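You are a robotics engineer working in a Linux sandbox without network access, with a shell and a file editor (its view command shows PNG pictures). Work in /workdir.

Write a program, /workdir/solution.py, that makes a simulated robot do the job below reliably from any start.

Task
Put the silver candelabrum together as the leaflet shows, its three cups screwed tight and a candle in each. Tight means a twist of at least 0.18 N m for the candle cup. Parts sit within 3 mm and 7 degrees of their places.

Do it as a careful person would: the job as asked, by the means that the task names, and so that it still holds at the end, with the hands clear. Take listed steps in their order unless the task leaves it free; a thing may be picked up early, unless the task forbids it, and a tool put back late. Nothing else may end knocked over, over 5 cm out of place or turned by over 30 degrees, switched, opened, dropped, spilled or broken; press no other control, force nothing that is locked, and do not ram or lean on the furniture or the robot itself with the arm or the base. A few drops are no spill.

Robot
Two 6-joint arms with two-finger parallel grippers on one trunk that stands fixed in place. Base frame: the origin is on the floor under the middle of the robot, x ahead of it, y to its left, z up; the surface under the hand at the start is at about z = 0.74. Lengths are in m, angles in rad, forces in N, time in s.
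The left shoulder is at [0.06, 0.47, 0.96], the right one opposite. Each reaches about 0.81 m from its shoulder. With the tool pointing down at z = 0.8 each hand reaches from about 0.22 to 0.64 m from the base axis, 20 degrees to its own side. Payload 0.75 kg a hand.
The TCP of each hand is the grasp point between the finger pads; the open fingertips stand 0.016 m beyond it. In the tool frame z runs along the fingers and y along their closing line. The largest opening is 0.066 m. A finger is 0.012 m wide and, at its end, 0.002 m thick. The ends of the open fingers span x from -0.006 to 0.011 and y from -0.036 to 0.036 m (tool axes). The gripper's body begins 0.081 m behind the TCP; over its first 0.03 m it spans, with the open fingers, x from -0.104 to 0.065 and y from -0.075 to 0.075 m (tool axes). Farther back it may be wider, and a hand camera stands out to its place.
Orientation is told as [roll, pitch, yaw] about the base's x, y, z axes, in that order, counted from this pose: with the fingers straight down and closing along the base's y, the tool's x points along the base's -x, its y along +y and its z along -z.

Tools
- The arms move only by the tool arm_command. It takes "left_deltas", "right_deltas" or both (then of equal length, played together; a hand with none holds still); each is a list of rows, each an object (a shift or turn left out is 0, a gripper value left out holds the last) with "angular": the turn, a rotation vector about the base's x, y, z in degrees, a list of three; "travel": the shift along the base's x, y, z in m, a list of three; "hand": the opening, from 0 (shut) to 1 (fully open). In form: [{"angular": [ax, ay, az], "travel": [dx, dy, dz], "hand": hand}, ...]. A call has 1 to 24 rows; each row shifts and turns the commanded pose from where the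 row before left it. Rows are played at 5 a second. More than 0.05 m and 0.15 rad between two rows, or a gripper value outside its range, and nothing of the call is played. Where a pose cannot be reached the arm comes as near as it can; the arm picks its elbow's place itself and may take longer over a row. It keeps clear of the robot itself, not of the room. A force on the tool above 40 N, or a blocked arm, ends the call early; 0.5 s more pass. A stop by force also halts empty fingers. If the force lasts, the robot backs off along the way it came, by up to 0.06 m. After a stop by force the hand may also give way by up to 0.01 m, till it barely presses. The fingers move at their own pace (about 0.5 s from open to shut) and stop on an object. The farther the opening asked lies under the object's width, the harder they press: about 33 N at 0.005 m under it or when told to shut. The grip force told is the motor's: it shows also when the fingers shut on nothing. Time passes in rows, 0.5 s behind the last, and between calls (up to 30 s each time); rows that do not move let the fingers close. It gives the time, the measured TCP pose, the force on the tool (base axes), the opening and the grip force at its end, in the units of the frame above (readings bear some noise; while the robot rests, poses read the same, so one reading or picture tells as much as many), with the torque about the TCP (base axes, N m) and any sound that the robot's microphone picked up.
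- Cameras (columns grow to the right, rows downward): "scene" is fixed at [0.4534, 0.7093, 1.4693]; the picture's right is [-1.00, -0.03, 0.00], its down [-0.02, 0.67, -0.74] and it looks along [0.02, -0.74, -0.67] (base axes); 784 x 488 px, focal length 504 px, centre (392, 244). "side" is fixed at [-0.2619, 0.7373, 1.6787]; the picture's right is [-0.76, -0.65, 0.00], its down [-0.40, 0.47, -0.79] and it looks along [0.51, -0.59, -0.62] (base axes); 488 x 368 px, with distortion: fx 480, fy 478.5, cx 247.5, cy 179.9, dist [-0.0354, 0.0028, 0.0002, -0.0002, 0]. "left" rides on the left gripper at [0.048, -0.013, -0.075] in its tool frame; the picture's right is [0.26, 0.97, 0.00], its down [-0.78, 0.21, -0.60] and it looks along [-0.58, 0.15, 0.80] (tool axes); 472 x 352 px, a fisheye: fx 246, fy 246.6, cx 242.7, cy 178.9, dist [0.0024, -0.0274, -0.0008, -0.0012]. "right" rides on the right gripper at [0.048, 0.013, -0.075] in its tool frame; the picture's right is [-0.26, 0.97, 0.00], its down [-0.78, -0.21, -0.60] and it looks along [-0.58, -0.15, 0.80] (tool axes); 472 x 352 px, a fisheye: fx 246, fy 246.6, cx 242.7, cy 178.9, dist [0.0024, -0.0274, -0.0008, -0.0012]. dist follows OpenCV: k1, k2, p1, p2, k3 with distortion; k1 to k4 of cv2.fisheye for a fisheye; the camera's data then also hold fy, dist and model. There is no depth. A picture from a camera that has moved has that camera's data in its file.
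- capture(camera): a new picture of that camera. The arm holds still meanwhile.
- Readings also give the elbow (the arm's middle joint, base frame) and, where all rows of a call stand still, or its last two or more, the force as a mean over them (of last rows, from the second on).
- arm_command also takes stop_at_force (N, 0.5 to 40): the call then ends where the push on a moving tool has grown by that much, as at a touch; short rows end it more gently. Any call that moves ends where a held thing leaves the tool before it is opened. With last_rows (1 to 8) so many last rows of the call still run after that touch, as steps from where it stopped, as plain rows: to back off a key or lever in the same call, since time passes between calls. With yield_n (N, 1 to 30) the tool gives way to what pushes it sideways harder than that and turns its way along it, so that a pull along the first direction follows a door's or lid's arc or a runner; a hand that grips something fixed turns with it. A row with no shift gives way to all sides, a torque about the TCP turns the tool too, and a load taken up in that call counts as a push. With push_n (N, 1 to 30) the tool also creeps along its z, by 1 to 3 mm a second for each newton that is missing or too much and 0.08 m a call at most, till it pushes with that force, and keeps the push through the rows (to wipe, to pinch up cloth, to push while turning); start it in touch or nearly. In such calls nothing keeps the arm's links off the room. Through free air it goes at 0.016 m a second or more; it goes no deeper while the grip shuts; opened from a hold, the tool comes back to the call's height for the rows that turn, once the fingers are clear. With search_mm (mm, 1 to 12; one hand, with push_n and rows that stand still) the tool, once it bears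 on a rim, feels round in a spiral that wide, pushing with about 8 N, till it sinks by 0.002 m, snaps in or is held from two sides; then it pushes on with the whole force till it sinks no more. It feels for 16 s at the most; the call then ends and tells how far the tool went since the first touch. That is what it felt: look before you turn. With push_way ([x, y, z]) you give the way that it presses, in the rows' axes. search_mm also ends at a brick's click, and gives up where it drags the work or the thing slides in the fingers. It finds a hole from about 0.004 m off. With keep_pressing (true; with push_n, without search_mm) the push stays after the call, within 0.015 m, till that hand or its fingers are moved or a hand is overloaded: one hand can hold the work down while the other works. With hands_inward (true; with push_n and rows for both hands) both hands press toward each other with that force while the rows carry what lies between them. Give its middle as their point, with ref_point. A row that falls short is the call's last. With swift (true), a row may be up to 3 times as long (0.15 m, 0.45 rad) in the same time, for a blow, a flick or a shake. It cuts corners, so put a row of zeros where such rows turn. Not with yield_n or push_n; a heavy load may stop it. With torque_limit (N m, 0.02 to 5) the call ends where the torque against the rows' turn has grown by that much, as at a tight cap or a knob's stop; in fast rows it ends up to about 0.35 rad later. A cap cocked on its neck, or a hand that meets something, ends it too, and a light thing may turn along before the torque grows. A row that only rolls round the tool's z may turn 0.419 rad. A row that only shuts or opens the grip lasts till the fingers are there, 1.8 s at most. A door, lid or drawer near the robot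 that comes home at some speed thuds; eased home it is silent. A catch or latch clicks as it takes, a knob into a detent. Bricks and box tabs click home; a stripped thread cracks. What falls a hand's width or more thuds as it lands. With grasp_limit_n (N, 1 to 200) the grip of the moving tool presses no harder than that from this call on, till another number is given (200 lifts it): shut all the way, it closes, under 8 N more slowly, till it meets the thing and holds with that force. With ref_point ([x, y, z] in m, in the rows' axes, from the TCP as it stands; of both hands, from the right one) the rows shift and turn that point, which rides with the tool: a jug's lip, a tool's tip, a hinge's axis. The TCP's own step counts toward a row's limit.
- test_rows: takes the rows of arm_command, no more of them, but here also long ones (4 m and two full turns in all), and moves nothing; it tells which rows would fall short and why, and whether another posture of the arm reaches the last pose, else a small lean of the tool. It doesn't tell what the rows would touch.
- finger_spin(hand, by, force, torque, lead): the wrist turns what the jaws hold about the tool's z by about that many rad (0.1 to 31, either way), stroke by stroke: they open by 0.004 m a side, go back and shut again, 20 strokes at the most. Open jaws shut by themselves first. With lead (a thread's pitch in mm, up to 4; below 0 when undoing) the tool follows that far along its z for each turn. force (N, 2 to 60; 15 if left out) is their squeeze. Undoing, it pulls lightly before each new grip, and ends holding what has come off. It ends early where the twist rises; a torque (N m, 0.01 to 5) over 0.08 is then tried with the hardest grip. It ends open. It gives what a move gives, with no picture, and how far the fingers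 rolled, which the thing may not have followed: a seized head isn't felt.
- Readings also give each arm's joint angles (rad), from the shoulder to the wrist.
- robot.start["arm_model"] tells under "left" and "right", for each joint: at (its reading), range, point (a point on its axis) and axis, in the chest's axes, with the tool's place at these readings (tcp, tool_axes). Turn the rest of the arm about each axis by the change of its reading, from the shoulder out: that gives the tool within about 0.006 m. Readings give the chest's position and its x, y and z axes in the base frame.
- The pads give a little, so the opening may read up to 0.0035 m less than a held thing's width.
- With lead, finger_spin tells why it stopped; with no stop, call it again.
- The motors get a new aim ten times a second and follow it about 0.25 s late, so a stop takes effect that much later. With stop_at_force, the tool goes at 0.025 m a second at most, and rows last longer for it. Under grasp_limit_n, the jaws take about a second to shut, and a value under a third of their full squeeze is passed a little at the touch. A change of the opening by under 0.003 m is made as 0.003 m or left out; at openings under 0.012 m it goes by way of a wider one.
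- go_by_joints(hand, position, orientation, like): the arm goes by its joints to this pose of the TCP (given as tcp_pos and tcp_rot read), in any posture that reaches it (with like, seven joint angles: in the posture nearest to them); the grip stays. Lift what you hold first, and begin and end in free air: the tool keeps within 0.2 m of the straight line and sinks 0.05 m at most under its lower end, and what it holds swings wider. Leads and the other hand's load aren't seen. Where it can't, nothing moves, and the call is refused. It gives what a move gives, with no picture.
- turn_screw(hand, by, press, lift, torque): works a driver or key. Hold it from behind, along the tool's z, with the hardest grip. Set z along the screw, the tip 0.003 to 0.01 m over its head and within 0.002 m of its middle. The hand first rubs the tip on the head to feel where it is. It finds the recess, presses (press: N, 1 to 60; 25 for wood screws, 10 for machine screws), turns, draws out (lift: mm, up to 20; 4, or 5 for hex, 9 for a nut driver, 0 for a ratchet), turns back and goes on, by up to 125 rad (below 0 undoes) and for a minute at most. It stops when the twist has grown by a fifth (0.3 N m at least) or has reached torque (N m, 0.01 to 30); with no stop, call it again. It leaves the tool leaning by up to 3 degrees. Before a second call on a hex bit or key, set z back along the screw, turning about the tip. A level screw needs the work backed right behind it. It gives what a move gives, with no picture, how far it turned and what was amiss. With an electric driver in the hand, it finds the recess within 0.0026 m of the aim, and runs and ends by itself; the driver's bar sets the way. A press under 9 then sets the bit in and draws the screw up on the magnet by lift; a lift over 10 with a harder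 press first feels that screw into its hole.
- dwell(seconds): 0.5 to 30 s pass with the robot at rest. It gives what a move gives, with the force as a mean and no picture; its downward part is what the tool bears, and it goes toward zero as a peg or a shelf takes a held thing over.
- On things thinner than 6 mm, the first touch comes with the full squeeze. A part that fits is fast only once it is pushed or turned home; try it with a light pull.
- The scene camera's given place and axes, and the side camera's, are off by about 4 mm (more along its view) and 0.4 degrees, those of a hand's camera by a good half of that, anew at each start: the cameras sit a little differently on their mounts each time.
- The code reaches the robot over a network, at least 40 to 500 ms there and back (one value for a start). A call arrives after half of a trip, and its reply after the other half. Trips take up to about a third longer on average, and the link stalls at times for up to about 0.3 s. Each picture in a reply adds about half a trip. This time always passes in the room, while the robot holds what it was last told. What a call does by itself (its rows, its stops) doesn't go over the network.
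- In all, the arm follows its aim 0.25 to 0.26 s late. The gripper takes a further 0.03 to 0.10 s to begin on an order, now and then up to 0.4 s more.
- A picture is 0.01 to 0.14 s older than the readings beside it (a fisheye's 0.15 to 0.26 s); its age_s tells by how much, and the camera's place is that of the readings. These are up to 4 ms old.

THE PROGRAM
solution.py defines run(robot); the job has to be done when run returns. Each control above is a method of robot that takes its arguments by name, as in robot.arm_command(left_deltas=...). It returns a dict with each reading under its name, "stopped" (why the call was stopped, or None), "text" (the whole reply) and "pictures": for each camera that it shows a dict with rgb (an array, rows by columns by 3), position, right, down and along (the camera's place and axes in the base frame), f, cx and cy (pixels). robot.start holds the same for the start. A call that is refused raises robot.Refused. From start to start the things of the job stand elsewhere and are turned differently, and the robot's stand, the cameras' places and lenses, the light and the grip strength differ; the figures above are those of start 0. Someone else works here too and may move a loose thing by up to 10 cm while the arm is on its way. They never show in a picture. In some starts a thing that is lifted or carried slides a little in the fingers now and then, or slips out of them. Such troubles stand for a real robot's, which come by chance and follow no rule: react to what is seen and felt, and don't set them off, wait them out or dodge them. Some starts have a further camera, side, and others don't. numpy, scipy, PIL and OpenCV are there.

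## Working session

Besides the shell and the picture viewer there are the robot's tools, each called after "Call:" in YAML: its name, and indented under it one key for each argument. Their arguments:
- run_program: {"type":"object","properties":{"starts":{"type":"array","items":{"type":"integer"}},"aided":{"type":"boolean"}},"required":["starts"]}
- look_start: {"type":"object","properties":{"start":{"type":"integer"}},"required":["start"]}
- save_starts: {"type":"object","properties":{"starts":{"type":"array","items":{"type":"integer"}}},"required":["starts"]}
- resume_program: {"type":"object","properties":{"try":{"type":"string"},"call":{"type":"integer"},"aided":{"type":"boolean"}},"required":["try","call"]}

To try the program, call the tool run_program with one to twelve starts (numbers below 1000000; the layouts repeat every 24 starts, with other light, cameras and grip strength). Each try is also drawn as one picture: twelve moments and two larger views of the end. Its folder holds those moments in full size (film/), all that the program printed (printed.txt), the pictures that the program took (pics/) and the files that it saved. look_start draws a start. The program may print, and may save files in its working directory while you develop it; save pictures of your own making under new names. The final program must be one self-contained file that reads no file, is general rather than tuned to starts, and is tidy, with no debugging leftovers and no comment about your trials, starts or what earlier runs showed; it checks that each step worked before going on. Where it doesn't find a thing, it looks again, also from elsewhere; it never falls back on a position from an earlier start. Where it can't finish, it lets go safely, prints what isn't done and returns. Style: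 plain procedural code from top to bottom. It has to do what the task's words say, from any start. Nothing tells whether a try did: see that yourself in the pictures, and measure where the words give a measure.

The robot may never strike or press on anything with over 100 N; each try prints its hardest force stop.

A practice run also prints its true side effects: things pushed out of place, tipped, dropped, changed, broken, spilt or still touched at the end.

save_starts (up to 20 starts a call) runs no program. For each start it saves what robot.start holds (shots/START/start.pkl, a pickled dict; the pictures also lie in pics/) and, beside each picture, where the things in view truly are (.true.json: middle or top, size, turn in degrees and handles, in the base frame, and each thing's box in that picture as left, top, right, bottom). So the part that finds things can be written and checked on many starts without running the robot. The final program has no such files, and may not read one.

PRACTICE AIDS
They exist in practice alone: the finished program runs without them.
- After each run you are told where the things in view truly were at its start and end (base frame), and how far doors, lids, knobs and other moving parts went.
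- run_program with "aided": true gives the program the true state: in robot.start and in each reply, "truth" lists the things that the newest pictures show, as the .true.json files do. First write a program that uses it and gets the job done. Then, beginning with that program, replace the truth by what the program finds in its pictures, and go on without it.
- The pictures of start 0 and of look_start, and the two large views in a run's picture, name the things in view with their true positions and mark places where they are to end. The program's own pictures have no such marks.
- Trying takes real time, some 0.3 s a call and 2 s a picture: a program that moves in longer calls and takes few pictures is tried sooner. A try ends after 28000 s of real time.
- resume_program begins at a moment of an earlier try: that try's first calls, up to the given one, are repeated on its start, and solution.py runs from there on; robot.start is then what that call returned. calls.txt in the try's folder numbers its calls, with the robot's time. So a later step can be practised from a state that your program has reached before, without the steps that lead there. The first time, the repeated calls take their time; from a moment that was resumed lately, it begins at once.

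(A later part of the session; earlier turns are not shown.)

View /workdir/v/m0.png

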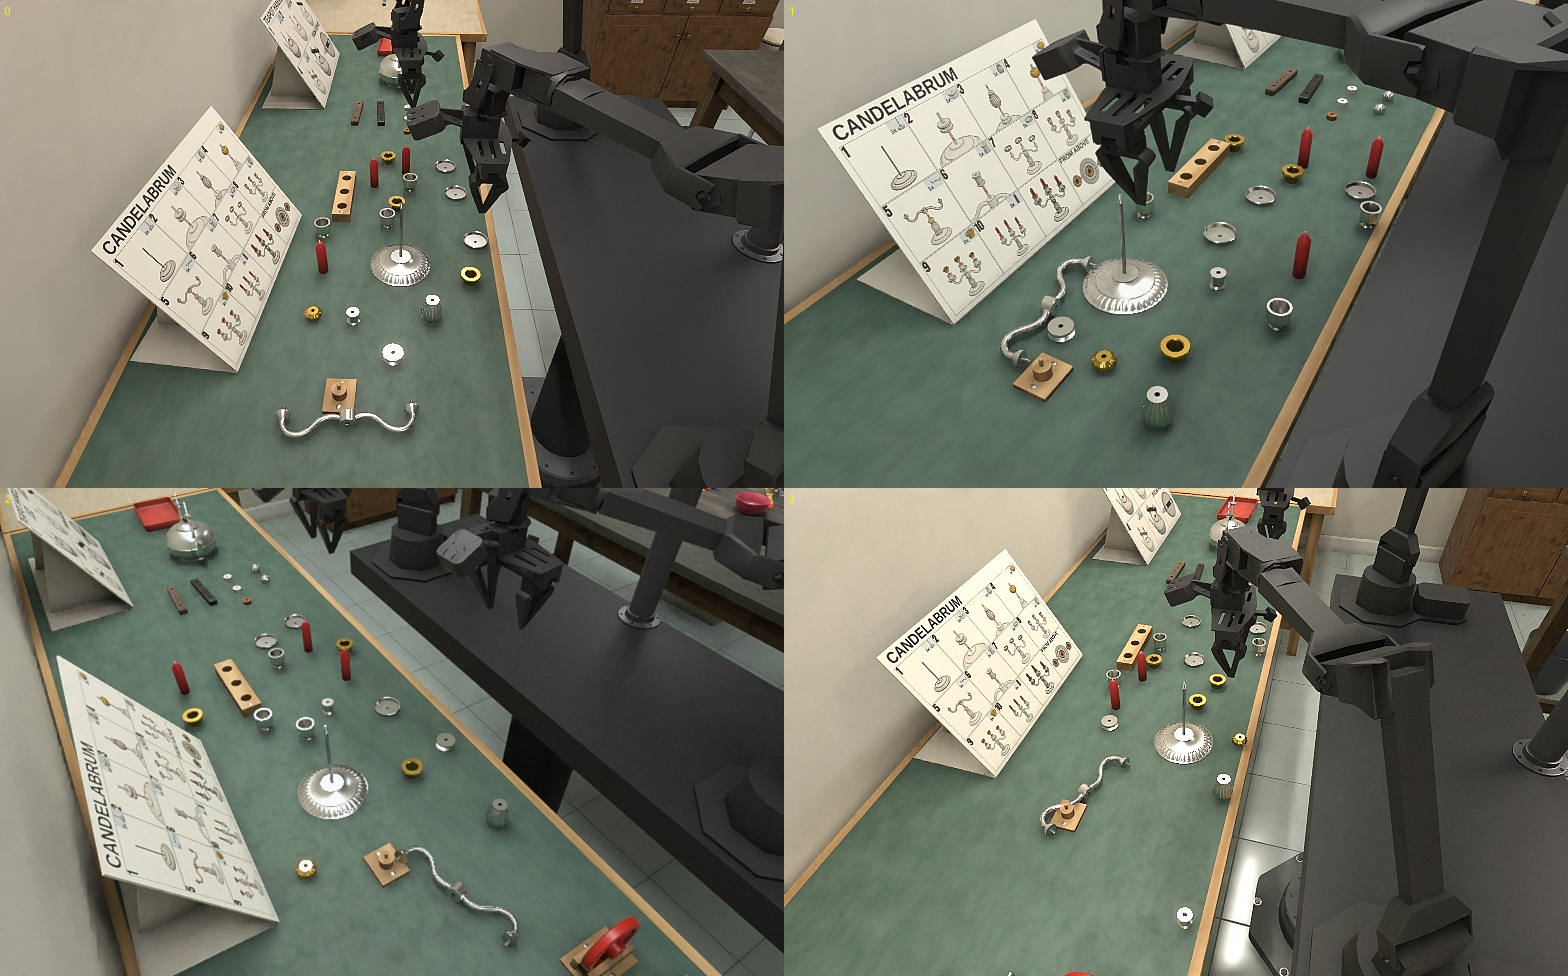

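View /workdir/v/m1.png

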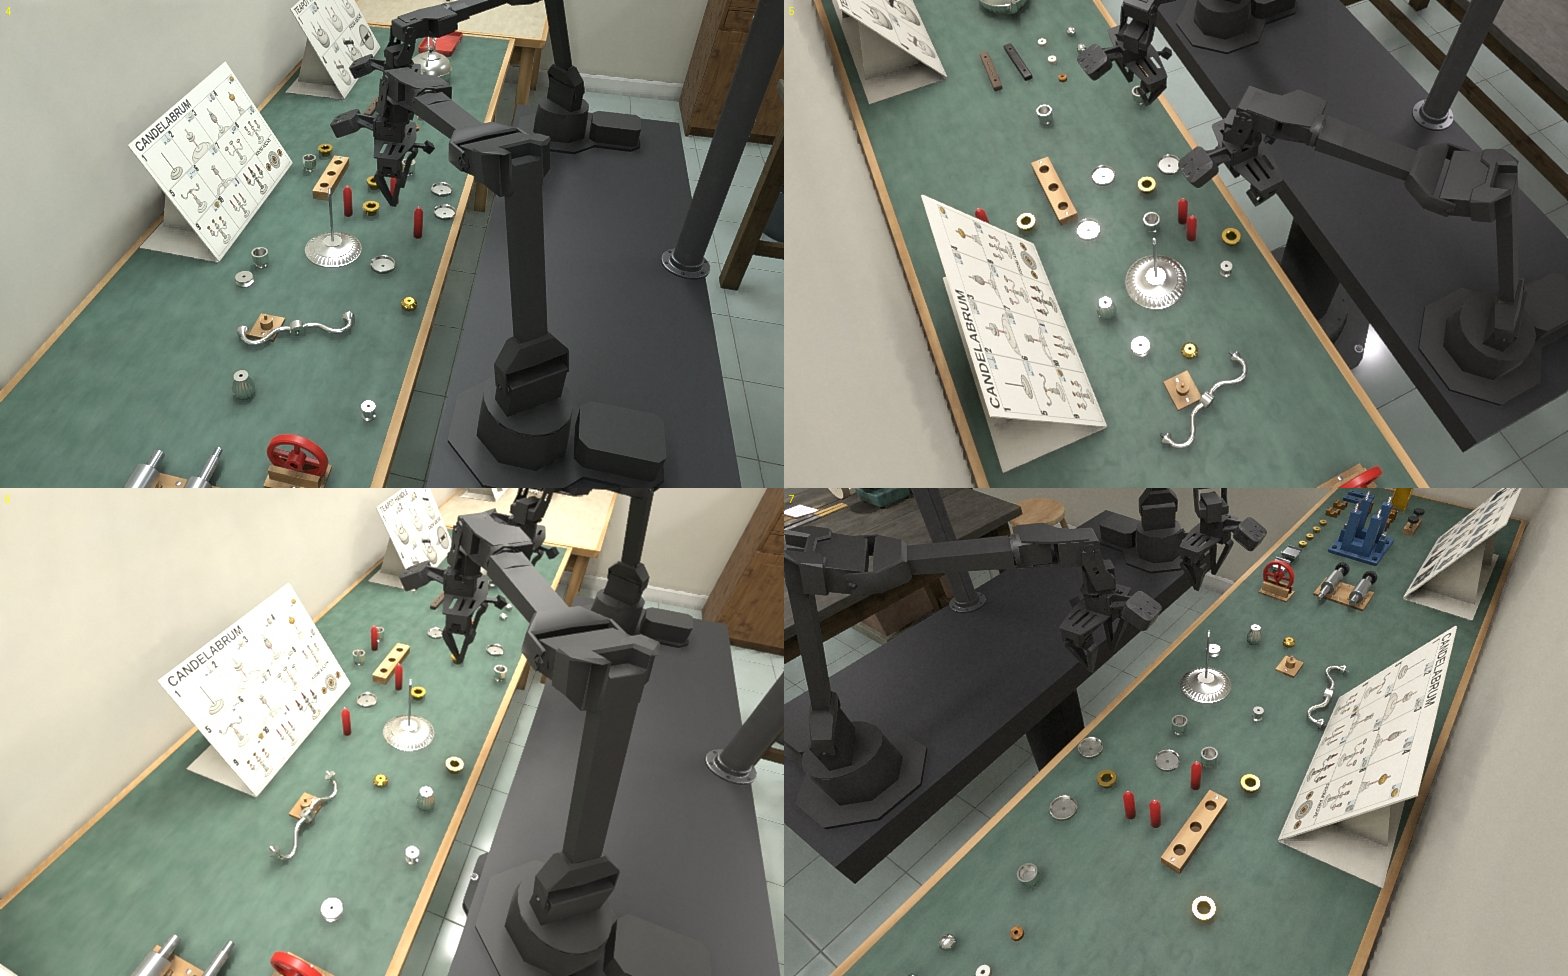

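View /workdir/v/m2.png

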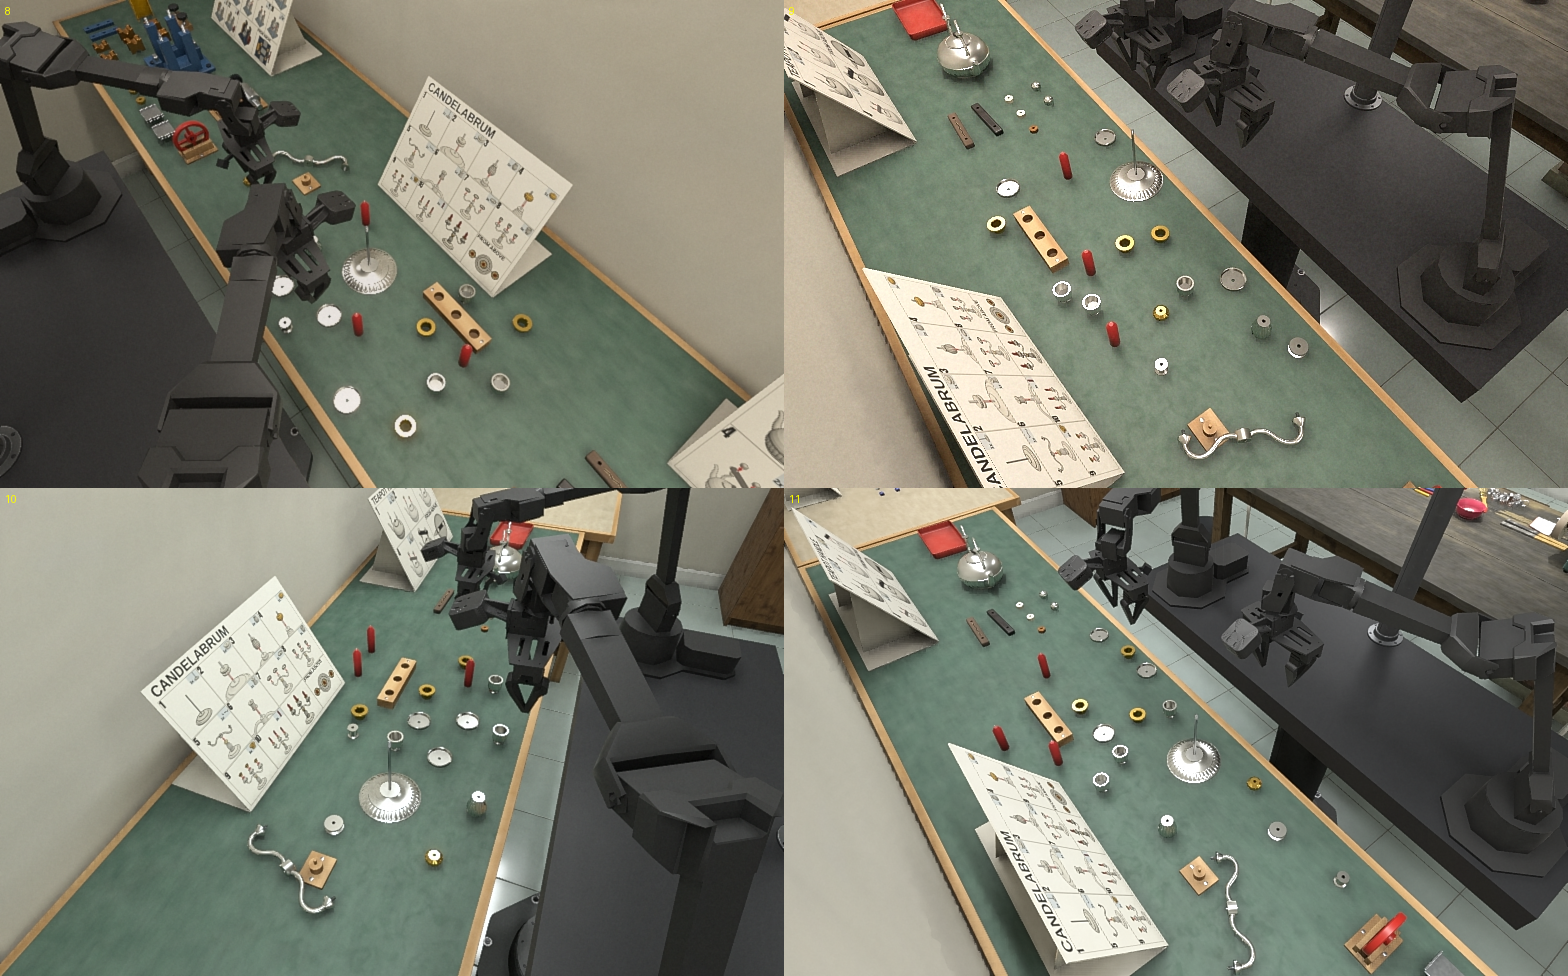

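View /workdir/v/m3.png

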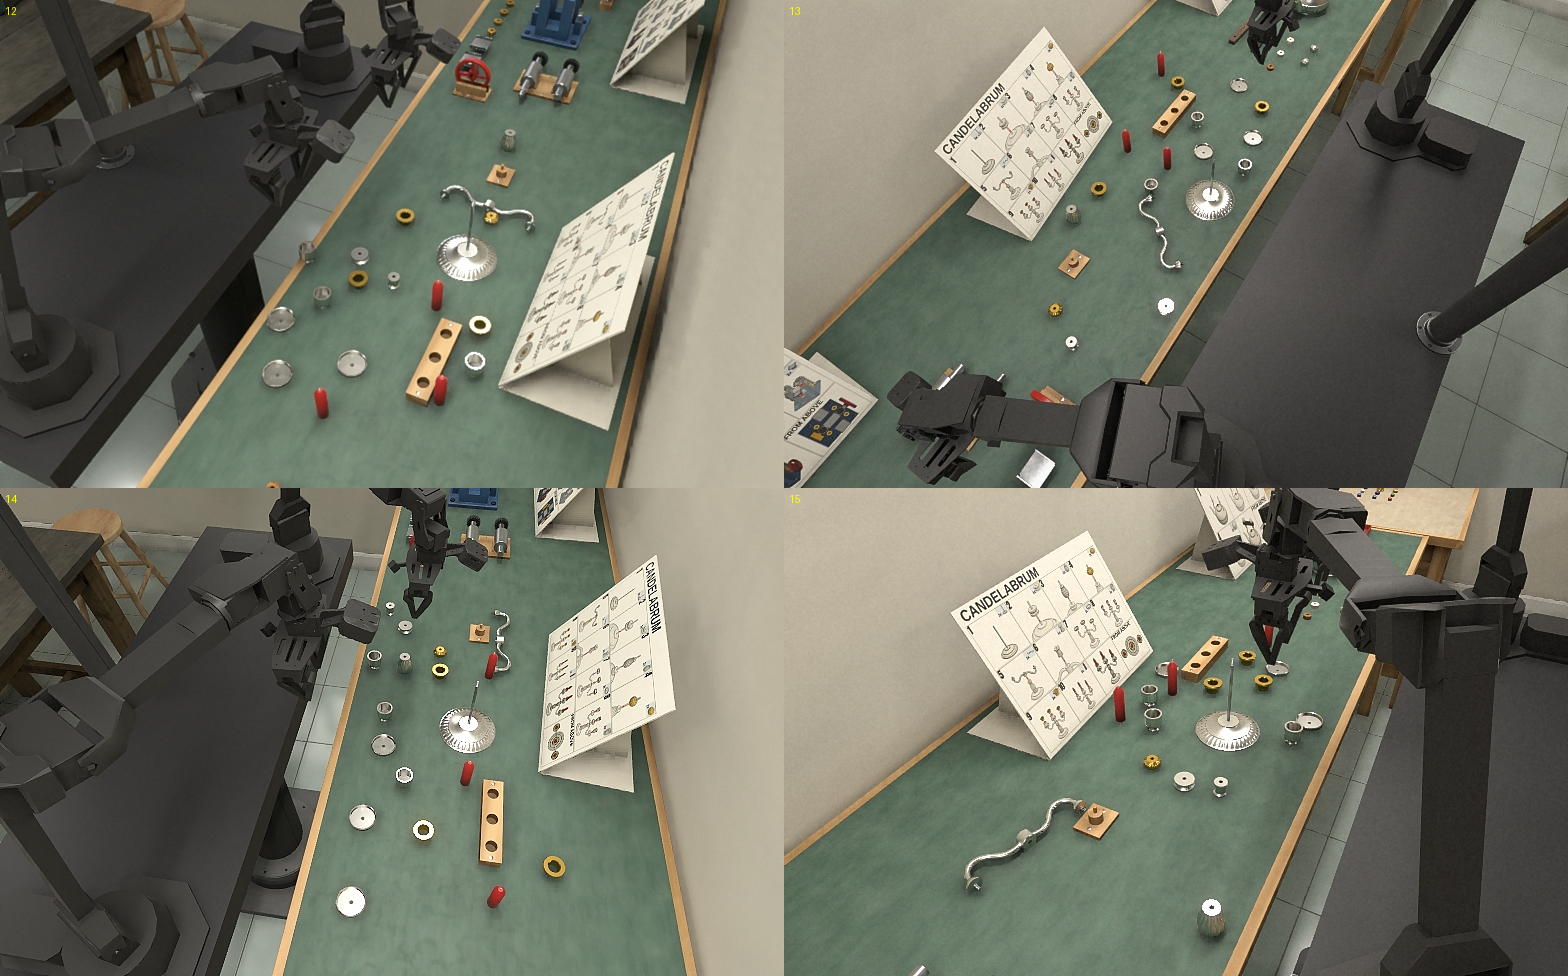

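View /workdir/v/m4.png

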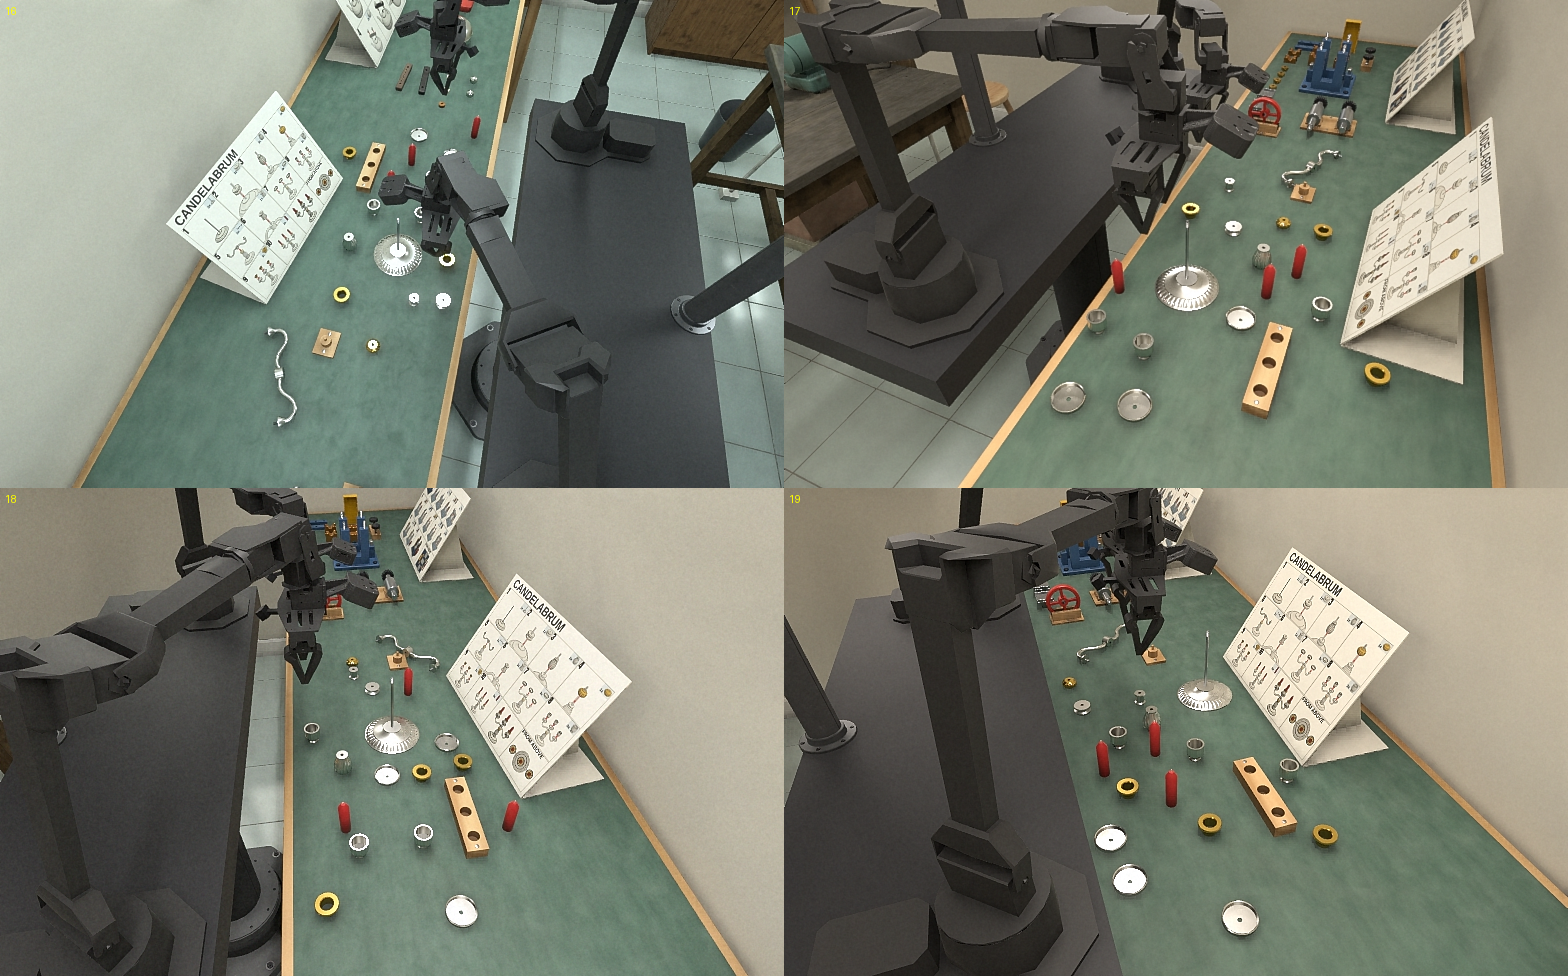

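View /workdir/v/m5.png

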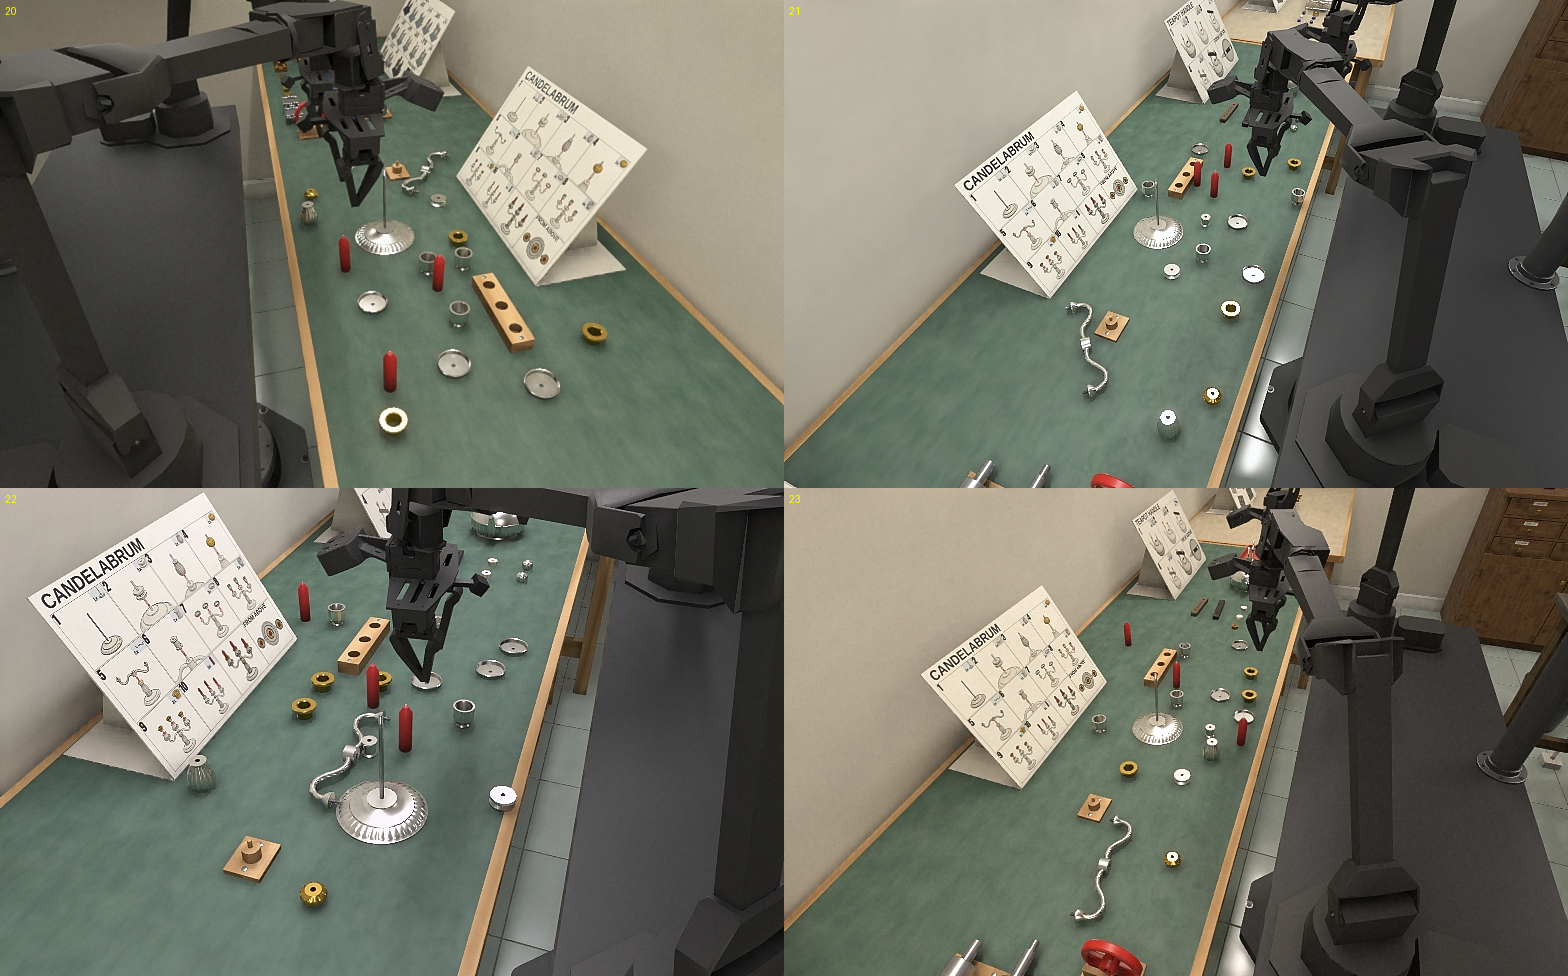

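```bash
cd /workdir; cat > solution.py <<'EOF'
import time, os, numpy as np
from scipy.spatial.transform import Rotation as Rot
R0 = np.diag([-1.0, 1.0, -1.0])
def pose(r, h):
    return np.array(r[h+'_tcp_pos']), Rot.from_euler('xyz', r[h+'_tcp_rot']).as_matrix() @ R0
def run(robot):
    print([a for a in dir(robot) if not a.startswith('_')])
    r = robot.start
    def go(h, p, R, r, hand=None):
        p0, Ra = pose(r, h)
        d = np.array(p) - p0
        w = Rot.from_matrix(R @ Ra.T).as_rotvec()
        n = int(max(np.linalg.norm(d)/0.03, np.linalg.norm(w)/0.1)) + 1
        rows = [dict(travel=list(d/n), angular=list(np.degrees(w/n))) for i in range(n)]
        if hand is not None: rows[0]['hand'] = hand
        t = time.time()
        r = robot.arm_command(**{h+'_deltas': rows})
        print('go', p, 'real', round(time.time()-t, 2), list(r['pictures']), list(r))
        print(r['text'])
        return r
    def cap(c):
        t = time.time()
        x = robot.capture(camera=c)
        print('cap', round(time.time()-t, 2), list(x['pictures']), list(x), x['text'][:300])
        return x
    tilt = lambda a, yaw=0: Rot.from_euler('z', yaw, degrees=True).as_matrix() @ Rot.from_euler('y', -a, degrees=True).as_matrix() @ R0
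    r = go('right', [0.62, -0.12, 0.96], tilt(20), r)
    cap('right')
    r = go('right', [0.68, -0.08, 0.90], tilt(20), r)
    cap('right')
    r = go('right', [0.70, -0.12, 0.88], tilt(35), r)
    cap('right')
    cap('scene')
    print(robot.test_rows(right_deltas=[dict(travel=[0.3, 0, 0])])['text'])
    print(robot.dwell(seconds=1)['text'])
EOF
```

```text
(no output)
```

Call:
run_program:
  starts: [0]
  aided: true

```text
start 0: the program ran to its end; ended at 7 s after 9 calls; force stops 0; side effects: none; picture: runs/003_start0/film.png
truly, at the start (base frame, m): candelabrum foot middle [0.458, -0.026, 0.822], turned 48.0 degrees; reel collar middle [0.467, 0.201, 0.748], turned -30.0 degrees; fluted stem middle [0.399, 0.108, 0.764], turned -119.0 degrees; gilt knop middle [0.617, 0.115, 0.749], turned 125.0 degrees; silver branch middle [0.533, 0.323, 0.753], turned 5.0 degrees; plain riser middle [0.542, 0.123, 0.753], turned 148.0 degrees; drip pan middle [0.298, -0.101, 0.745], turned 4.0 degrees; gilt nozzle middle [0.32, 0.015, 0.751], turned 147.0 degrees; red candle middle [0.528, -0.302, 0.779], turned -95.0 degrees; drip pan middle [0.331, -0.269, 0.745], turned -71.0 degrees; gilt nozzle middle [0.471, -0.214, 0.751], turned -25.0 degrees; red candle middle [0.452, -0.359, 0.779], turned 4.0 degrees; drip pan middle [0.35, -0.384, 0.745], turned -87.0 degrees; gilt nozzle middle [0.498, -0.408, 0.751], turned 83.0 degrees; red candle middle [0.615, -0.005, 0.779], turned -133.0 degrees; candle cup middle [0.629, -0.116, 0.758], turned 174.0 degrees
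truly, at the end (base frame, m): candelabrum foot middle [0.458, -0.026, 0.822], turned 48.0 degrees; reel collar middle [0.467, 0.201, 0.748], turned -30.0 degrees; fluted stem middle [0.399, 0.108, 0.764], turned -119.0 degrees; gilt knop middle [0.617, 0.115, 0.749], turned 125.0 degrees; silver branch middle [0.533, 0.323, 0.753], turned 5.0 degrees; plain riser middle [0.542, 0.123, 0.753], turned 148.0 degrees; drip pan middle [0.298, -0.101, 0.745], turned 4.0 degrees; gilt nozzle middle [0.32, 0.015, 0.751], turned 147.0 degrees; red candle middle [0.528, -0.302, 0.779], turned -95.0 degrees; drip pan middle [0.331, -0.269, 0.745], turned -71.0 degrees; gilt nozzle middle [0.471, -0.214, 0.751], turned -25.0 degrees; red candle middle [0.452, -0.359, 0.779], turned 4.0 degrees; drip pan middle [0.35, -0.384, 0.745], turned -87.0 degrees; gilt nozzle middle [0.498, -0.408, 0.751], turned 83.0 degrees; red candle middle [0.615, -0.005, 0.779], turned -133.0 degrees; candle cup middle [0.629, -0.116, 0.758], turned 174.0 degrees

go [0.7, -0.12, 0.88] real 0.71 [] ['stopped', 'text', 't', 'left_tcp_pos', 'left_tcp_rot', 'left_contact_force', 'left_ft_torque', 'left_grip_width', 'left_finger_force', 'left_joint angles', 'left_elbow', 'right_tcp_pos', 'right_tcp_rot', 'right_contact_force', 'right_ft_torque', 'right_grip_width', 'right_finger_force', 'right_joint angles', 'right_elbow', 'right hand out of reach, approached as far as the arm can', "right joints allow a turn about the tool's z of", 'chest position', 'chest axes', 'truth', 'pictures']
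t: 4.5
left_tcp_pos: [0.3417, 0.094, 1.0169]
left_tcp_rot: [0.012, 0.005, -0.002]
left_contact_force: [1.8, -1.3, 1.7]
left_ft_torque: [0.09, 0.1, 0.01]
left_grip_width: 0.066
left_finger_force: 0.0
left_joint angles: [0.929, 0.403, 0.0, 1.154, -0.002, 1.597, 0.925]
left_elbow: [0.163, 0.332, 1.213]
right_tcp_pos: [0.5966, -0.1447, 0.956]
right_tcp_rot: [0.0, -0.311, 0.0]
right_contact_force: [1.2, 0.1, 2.3]
right_ft_torque: [-0.14, 0.25, 0.02]
right_grip_width: 0.066
right_finger_force: 0.0
right_joint angles: [0.6, 1.035, 0.0, 0.25, -0.175, 1.599, 0.572]
right_elbow: [0.298, -0.307, 1.062]
right hand out of reach, approached as far as the arm can: row 1 (row 1: the arm is stretched; short by 0.02 m and 0.035 rad)
right joints allow a turn about the tool's z of: [2.443, -3.491]
chest position: [-0.0001, 0.0001, 0.96]
chest axes: [[1.0, 0.0, 0.0], [0.0, 1.0, 0.0], [0.0, 0.0, 1.0]]
cap 0.74 ['right'] ['stopped', 'text', 'taken', 'truth', 'pictures'] taken
cap 0.74 ['scene'] ['stopped', 'text', 'taken', 'truth', 'pictures'] taken
right hand would fall short: row 1 (row 1: the arm is stretched; short by 0.298 m and 0.0 rad; no clear posture reaches the last pose from here)
t: 6.8
left_tcp_pos: [0.3416, 0.094, 1.0168]
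left_tcp_rot: [0.012, 0.005, -0.002]
left_contact_force: [1.0, -0.6, 0.7]
left_mean force: [1.51, -1.3, 0.94]
left_ft_torque: [0.05, 0.07, -0.03]
left_grip_width: 0.066
left_finger_force: 0.1
left_joint angles: [0.929, 0.403, 0.0, 1.154, -0.002, 1.597, 0.925]
left_elbow: [0.163, 0.332, 1.213]
right_tcp_pos: [0.5966, -0.1447, 0.9552]
right_tcp_rot: [-0.002, -0.311, 0.0]
right_contact_force: [0.5, 1.2, 2.5]
right_mean force: [0.72, 0.07, 2.16]
right_ft_torque: [-0.12, 0.2, -0.01]
right_grip_width: 0.066
right_finger_force: 0.0
right_joint angles: [0.6, 1.037, 0.0, 0.251, -0.175, 1.597, 0.572]
right_elbow: [0.298, -0.307, 1.062]
chest position: [-0.0001, 0.0001, 0.96]
chest axes: [[1.0, 0.0, 0.0], [0.0, 1.0, 0.0], [0.0, 0.0, 1.0]]
```

```bash
cd /workdir; ls -R runs/003_start0; cat runs/003_start0/calls.txt | cut -c1-300; head -c 2500 runs/003_start0/printed.txt
```

```text
runs/003_start0:
calls.txt
film
film.png
pics
printed.txt
solution.py

runs/003_start0/film:
00_0s.png
01_0s.png
02_0s.png
03_5s.png
04_5s.png
05_5s.png
06_5s.png
07_5s.png
08_5s.png
09_7s.png
10_7s.png
11_7s.png

runs/003_start0/pics:
000_left.json
000_left.png
000_right.json
000_right.png
000_scene.json
000_scene.png
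000_side.json
000_side.png
002_right.json
002_right.png
004_right.json
004_right.png
006_right.json
006_right.png
007_scene.json
007_scene.png
1 2.3 s arm_command
2 2.5 s capture
3 3.4 s arm_command
4 3.6 s capture
5 4.5 s arm_command
6 4.7 s capture
7 4.9 s capture
8 5.2 s test_rows
9 6.8 s dwell
['Refused', 'start']
go [0.62, -0.12, 0.96] real 1.6 [] ['stopped', 'text', 't', 'left_tcp_pos', 'left_tcp_rot', 'left_contact_force', 'left_ft_torque', 'left_grip_width', 'left_finger_force', 'left_joint angles', 'left_elbow', 'right_tcp_pos', 'right_tcp_rot', 'right_contact_force', 'right_ft_torque', 'right_grip_width', 'right_finger_force', 'right_joint angles', 'right_elbow', 'right hand out of reach, approached as far as the arm can', "right joints allow a turn about the tool's z of", 'chest position', 'chest axes', 'truth', 'pictures']
t: 2.3
left_tcp_pos: [0.3418, 0.094, 1.017]
left_tcp_rot: [0.012, 0.005, -0.002]
left_contact_force: [2.2, -2.9, 0.6]
left_ft_torque: [0.08, 0.14, 0.0]
left_grip_width: 0.066
left_finger_force: 0.0
left_joint angles: [0.929, 0.403, 0.0, 1.154, -0.002, 1.597, 0.925]
left_elbow: [0.163, 0.332, 1.213]
right_tcp_pos: [0.5914, -0.1471, 0.9631]
right_tcp_rot: [0.003, -0.293, -0.002]
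right_contact_force: [-9.3, -6.7, -2.4]
right_ft_torque: [0.16, -0.16, 0.0]
right_grip_width: 0.066
right_finger_force: 0.0
right_joint angles: [0.597, 0.997, 0.0, 0.298, -0.159, 1.6, 0.572]
right_elbow: [0.295, -0.31, 1.0731]
right hand out of reach, approached as far as the arm can: row 7 (row 7: the arm is stretched; short by 0.009 m and 0.017 rad)
right joints allow a turn about the tool's z of: [2.443, -3.491]
chest position: [-0.0001, 0.0001, 0.96]
chest axes: [[1.0, 0.0, 0.0], [0.0, 1.0, 0.0], [0.0, 0.0, 1.0]]
cap 0.76 ['right'] ['stopped', 'text', 'taken', 'truth', 'pictures'] taken
go [0.68, -0.08, 0.9] real 0.81 [] ['stopped', 'text', 't', 'left_tcp_pos', 'left_tcp_rot', 'left_contact_force', 'left_ft_torque', 'left_grip_width', 'left_finger_force', 'left_joint angles', 'left_elbow', 'right_tcp_pos', 'right_tcp_rot', 'right_contact_force', 'right_ft_torque', 'right_grip_width', 'right_finger_force', 'right_joint angles', 'right_elbow', 'right hand out of reach, approached as far as the arm can', "right joints allow a turn about the tool's z of", 'chest position', 'chest axes', 'truth', 'pictures']
t: 3.4
left_tcp_pos: [0.3417, 0.094, 1.0169]
left_tcp_rot: [0.012, 0.005, -0.002]
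left_contact_force: [1.9, -1.6, 1.3]
left_ft_torque: [0.07, 0.1, -0.04]
left_grip_width: 0.066
left_finger_force: 0.0
left_joint angles: [0.929, 0.403, 0.0, 1.154, -0.002, 1.597, 0.925]
left_elbow: [0.163, 0.332, 1.213]
right_tcp_pos: [0.5918, -0.1464, 0.9621]
right_tcp_rot: [0.005, -0.293, -0.002]
right_contact_force: [-8.0, -5.8, -0.5]
right_ft_torque: [0.21, -
```

View /workdir/runs/003_start0/film.png

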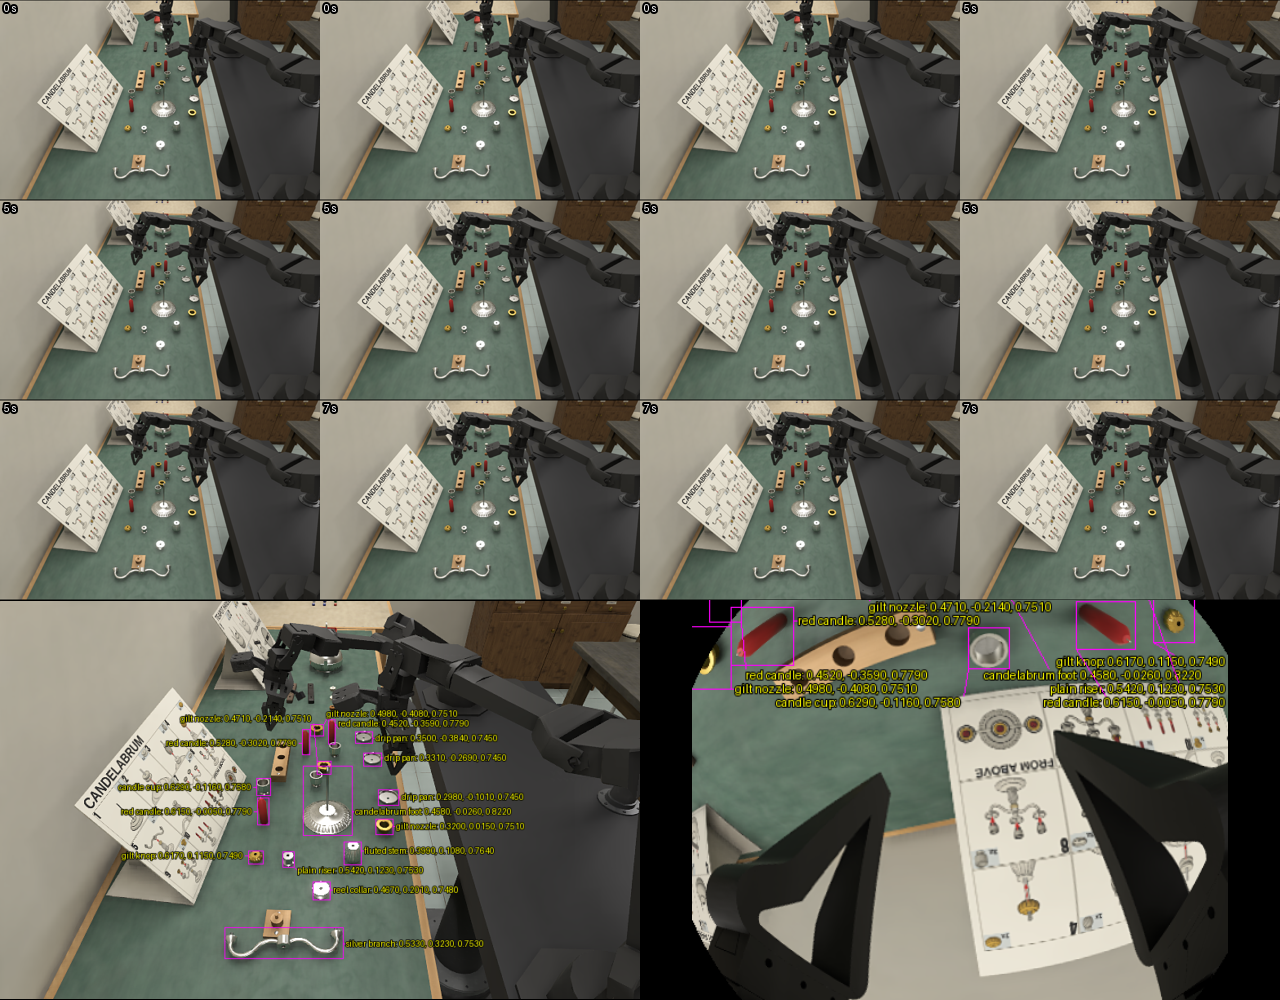

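```bash
cd /workdir; mkdir -p dev; cat > dev/kin.py <<'EOF'
import numpy as np
from scipy.spatial.transform import Rotation as Rot
R0 = np.diag([-1.0, 1.0, -1.0])
SH = {'left': np.array([0.06, 0.47, 0.96]), 'right': np.array([0.06, -0.47, 0.96])}
SG = {'left': np.array([-1, 1, 1, -1, 1, -1.]), 'right': np.ones(6)}
LO = np.array([-3.054, -1.815, 0.035, -3.054, -1.8326, -3.054]); HI = np.array([3.054, 1.2217, 3.1067, 3.054, 2.199, 3.054])
def rx(a): c,s=np.cos(a),np.sin(a); return np.array([[1,0,0],[0,c,-s],[0,s,c]])
def ry(a): c,s=np.cos(a),np.sin(a); return np.array([[c,0,s],[0,1,0],[-s,0,c]])
def rz(a): c,s=np.cos(a),np.sin(a); return np.array([[c,-s,0],[s,c,0],[0,0,1]])
def chain(h, q):
    """q in unmirrored convention; returns points, axes, tcp, R"""
    P=[];A=[]
    p=SH[h]; R=np.eye(3)
    P.append(p);A.append(R[:,2]); R=R@rz(q[0])
    P.append(p);A.append(R[:,1]); R=R@ry(q[1]); p=p+R@np.array([0.06,0,0.3])
    P.append(p);A.append(R[:,1]); R=R@ry(q[2]); p=p+R@np.array([0,0,0.3])
    P.append(p);A.append(R[:,2]); R=R@rz(q[3])
    P.append(p);A.append(R[:,1]); R=R@ry(q[4])
    P.append(p);A.append(R[:,2]); R=R@rz(q[5])
    return np.array(P),np.array(A),p+0.1997*R[:,2],R
def fk(h,q): return chain(h,q)[2:]
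def joints(r,h): return np.delete(np.array(r[h+'_joint angles']),2)*SG[h]
def pose(r, h): return np.array(r[h+'_tcp_pos']), Rot.from_euler('xyz', r[h+'_tcp_rot']).as_matrix() @ R0
def ik(h,p,R):
    w=np.asarray(p)-0.1997*R[:,2]-SH[h]
    q1=np.arctan2(w[1],w[0]); d=np.linalg.norm(w); L1=np.hypot(.06,.3); L2=.3
    if d>L1+L2: return None
    off=np.arctan2(.06,.3)
    e=np.arccos((d*d-L1*L1-L2*L2)/(2*L1*L2))
    a=np.arctan2(np.hypot(w[0],w[1]),w[2])-np.arctan2(L2*np.sin(e),L1+L2*np.cos(e))
    q2=a-off;q3=e+off
    M=(rz(q1)@ry(q2+q3)).T@R
    q5=np.arccos(np.clip(M[2,2],-1,1)); q4=np.arctan2(M[1,2],M[0,2]); q6=np.arctan2(M[2,1],-M[2,0])
    return np.array([q1,q2,q3,q4,q5,q6])
def aim(az,tilt,roll=0):
    """tool pointing down, leaned by tilt toward azimuth az; roll about own z (deg)"""
    return rz(np.radians(az))@ry(-np.radians(tilt))@R0@rz(np.radians(roll))
if __name__=='__main__':
    import pickle
    for s in range(4):
        st=pickle.load(open(f'/workdir/shots/{s}/start.pkl','rb'))
        for h in SH:
            q=joints(st,h); p,R=fk(h,q); p2,R2=pose(st,h)
            print(np.round((p-p2)*1000,2),np.round(np.degrees(Rot.from_matrix(R@R2.T).as_rotvec()),2),np.round(ik(h,p2,R2)-q,4))
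            c=st['pictures'][h]; Rc=np.array([c['right'],c['down'],c['along']]).T
            print('   cam',np.round(R2.T@(c['position']-p2),4),np.round((R2.T@Rc).T.ravel(),4),c['f'],c['cx'],c['cy'],c['dist'])
EOF
python3 dev/kin.py; python3 -c "
from PIL import Image
a=Image.open('shots/22/pics/000_scene.png').crop((20,0,310,300)).resize((1160,1200),Image.LANCZOS); a.save('v/a.png')"
```

```text
[-0.28 -0.13 -0.2 ] [ 0.09  0.1  -0.11] [ 0.0005 -0.0015  0.0017  0.0004 -0.0024 -0.0015]
   cam [ 0.0473 -0.0131 -0.0751] [ 2.556e-01  9.667e-01  8.000e-04 -7.754e-01  2.055e-01 -5.971e-01
 -5.775e-01  1.521e-01  8.021e-01] 246.0 242.7 178.9 [ 0.0024 -0.0274 -0.0008 -0.0012]
[0.63 0.51 0.37] [-0.   -0.1   0.01] [-0.0008 -0.0015  0.0035  0.0008 -0.0004 -0.0007]
   cam [ 0.0474  0.0129 -0.0744] [-0.2573  0.9664  0.0011 -0.775  -0.2057 -0.5977 -0.5773 -0.1545  0.8017] 246.0 242.7 178.9 [ 0.0024 -0.0274 -0.0008 -0.0012]
[ 0.27 -0.11  0.01] [ 0.05  0.09 -0.06] [ 0.0001 -0.0022  0.0026 -0.0002 -0.0023 -0.0008]
   cam [ 0.0472 -0.013  -0.0753] [ 2.564e-01  9.666e-01 -8.000e-04 -7.756e-01  2.053e-01 -5.969e-01
 -5.768e-01  1.538e-01  8.024e-01] 246.0 242.7 178.9 [ 0.0024 -0.0274 -0.0008 -0.0012]
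[ 0.01  0.25 -0.12] [-0.05  0.05  0.01] [-0.0001 -0.0018  0.0023 -0.0003 -0.0017  0.    ]
   cam [ 0.0471  0.0128 -0.0743] [-2.566e-01  9.665e-01 -3.000e-04 -7.748e-01 -2.059e-01 -5.978e-01
 -5.779e-01 -1.530e-01  8.017e-01] 246.0 242.7 178.9 [ 0.0024 -0.0274 -0.0008 -0.0012]
[ 0.2  -0.19 -0.7 ] [-0.01  0.    0.  ] [-0.0002 -0.0006 -0.0015  0.0001  0.0022 -0.0002]
   cam [ 0.0474 -0.0131 -0.075 ] [ 0.2553  0.9669  0.001  -0.7762  0.2055 -0.596  -0.5764  0.1514  0.803 ] 246.0 242.7 178.9 [ 0.0024 -0.0274 -0.0008 -0.0012]
[ 0.33  0.12 -0.04] [-0.03  0.18  0.06] [ 0.0006 -0.0032  0.0038 -0.0008 -0.0036  0.0016]
   cam [ 0.0471  0.0125 -0.0745] [-0.2563  0.9666  0.0012 -0.7776 -0.2054 -0.5944 -0.5744 -0.1533  0.8042] 246.0 242.7 178.9 [ 0.0024 -0.0274 -0.0008 -0.0012]
[ 0.47 -0.21  0.31] [-0.06 -0.07 -0.05] [-0.0003 -0.0006  0.0021 -0.0005  0.0001 -0.0013]
   cam [ 0.0476 -0.0133 -0.0751] [ 2.556e-01  9.668e-01  3.000e-04 -7.757e-01  2.053e-01 -5.967e-01
 -5.769e-01  1.523e-01  8.024e-01] 246.0 242.7 178.9 [ 0.0024 -0.0274 -0.0008 -0.0012]
[0.2  0.29 0.27] [-0.02  0.09  0.06] [ 0.0001 -0.0021  0.0034 -0.0007 -0.0028  0.0011]
   cam [ 0.0474  0.0122 -0.0744] [-2.560e-01  9.667e-01  7.000e-04 -7.763e-01 -2.052e-01 -5.960e-01
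 -5.761e-01 -1.532e-01  8.030e-01] 246.0 242.7 178.9 [ 0.0024 -0.0274 -0.0008 -0.0012]
```

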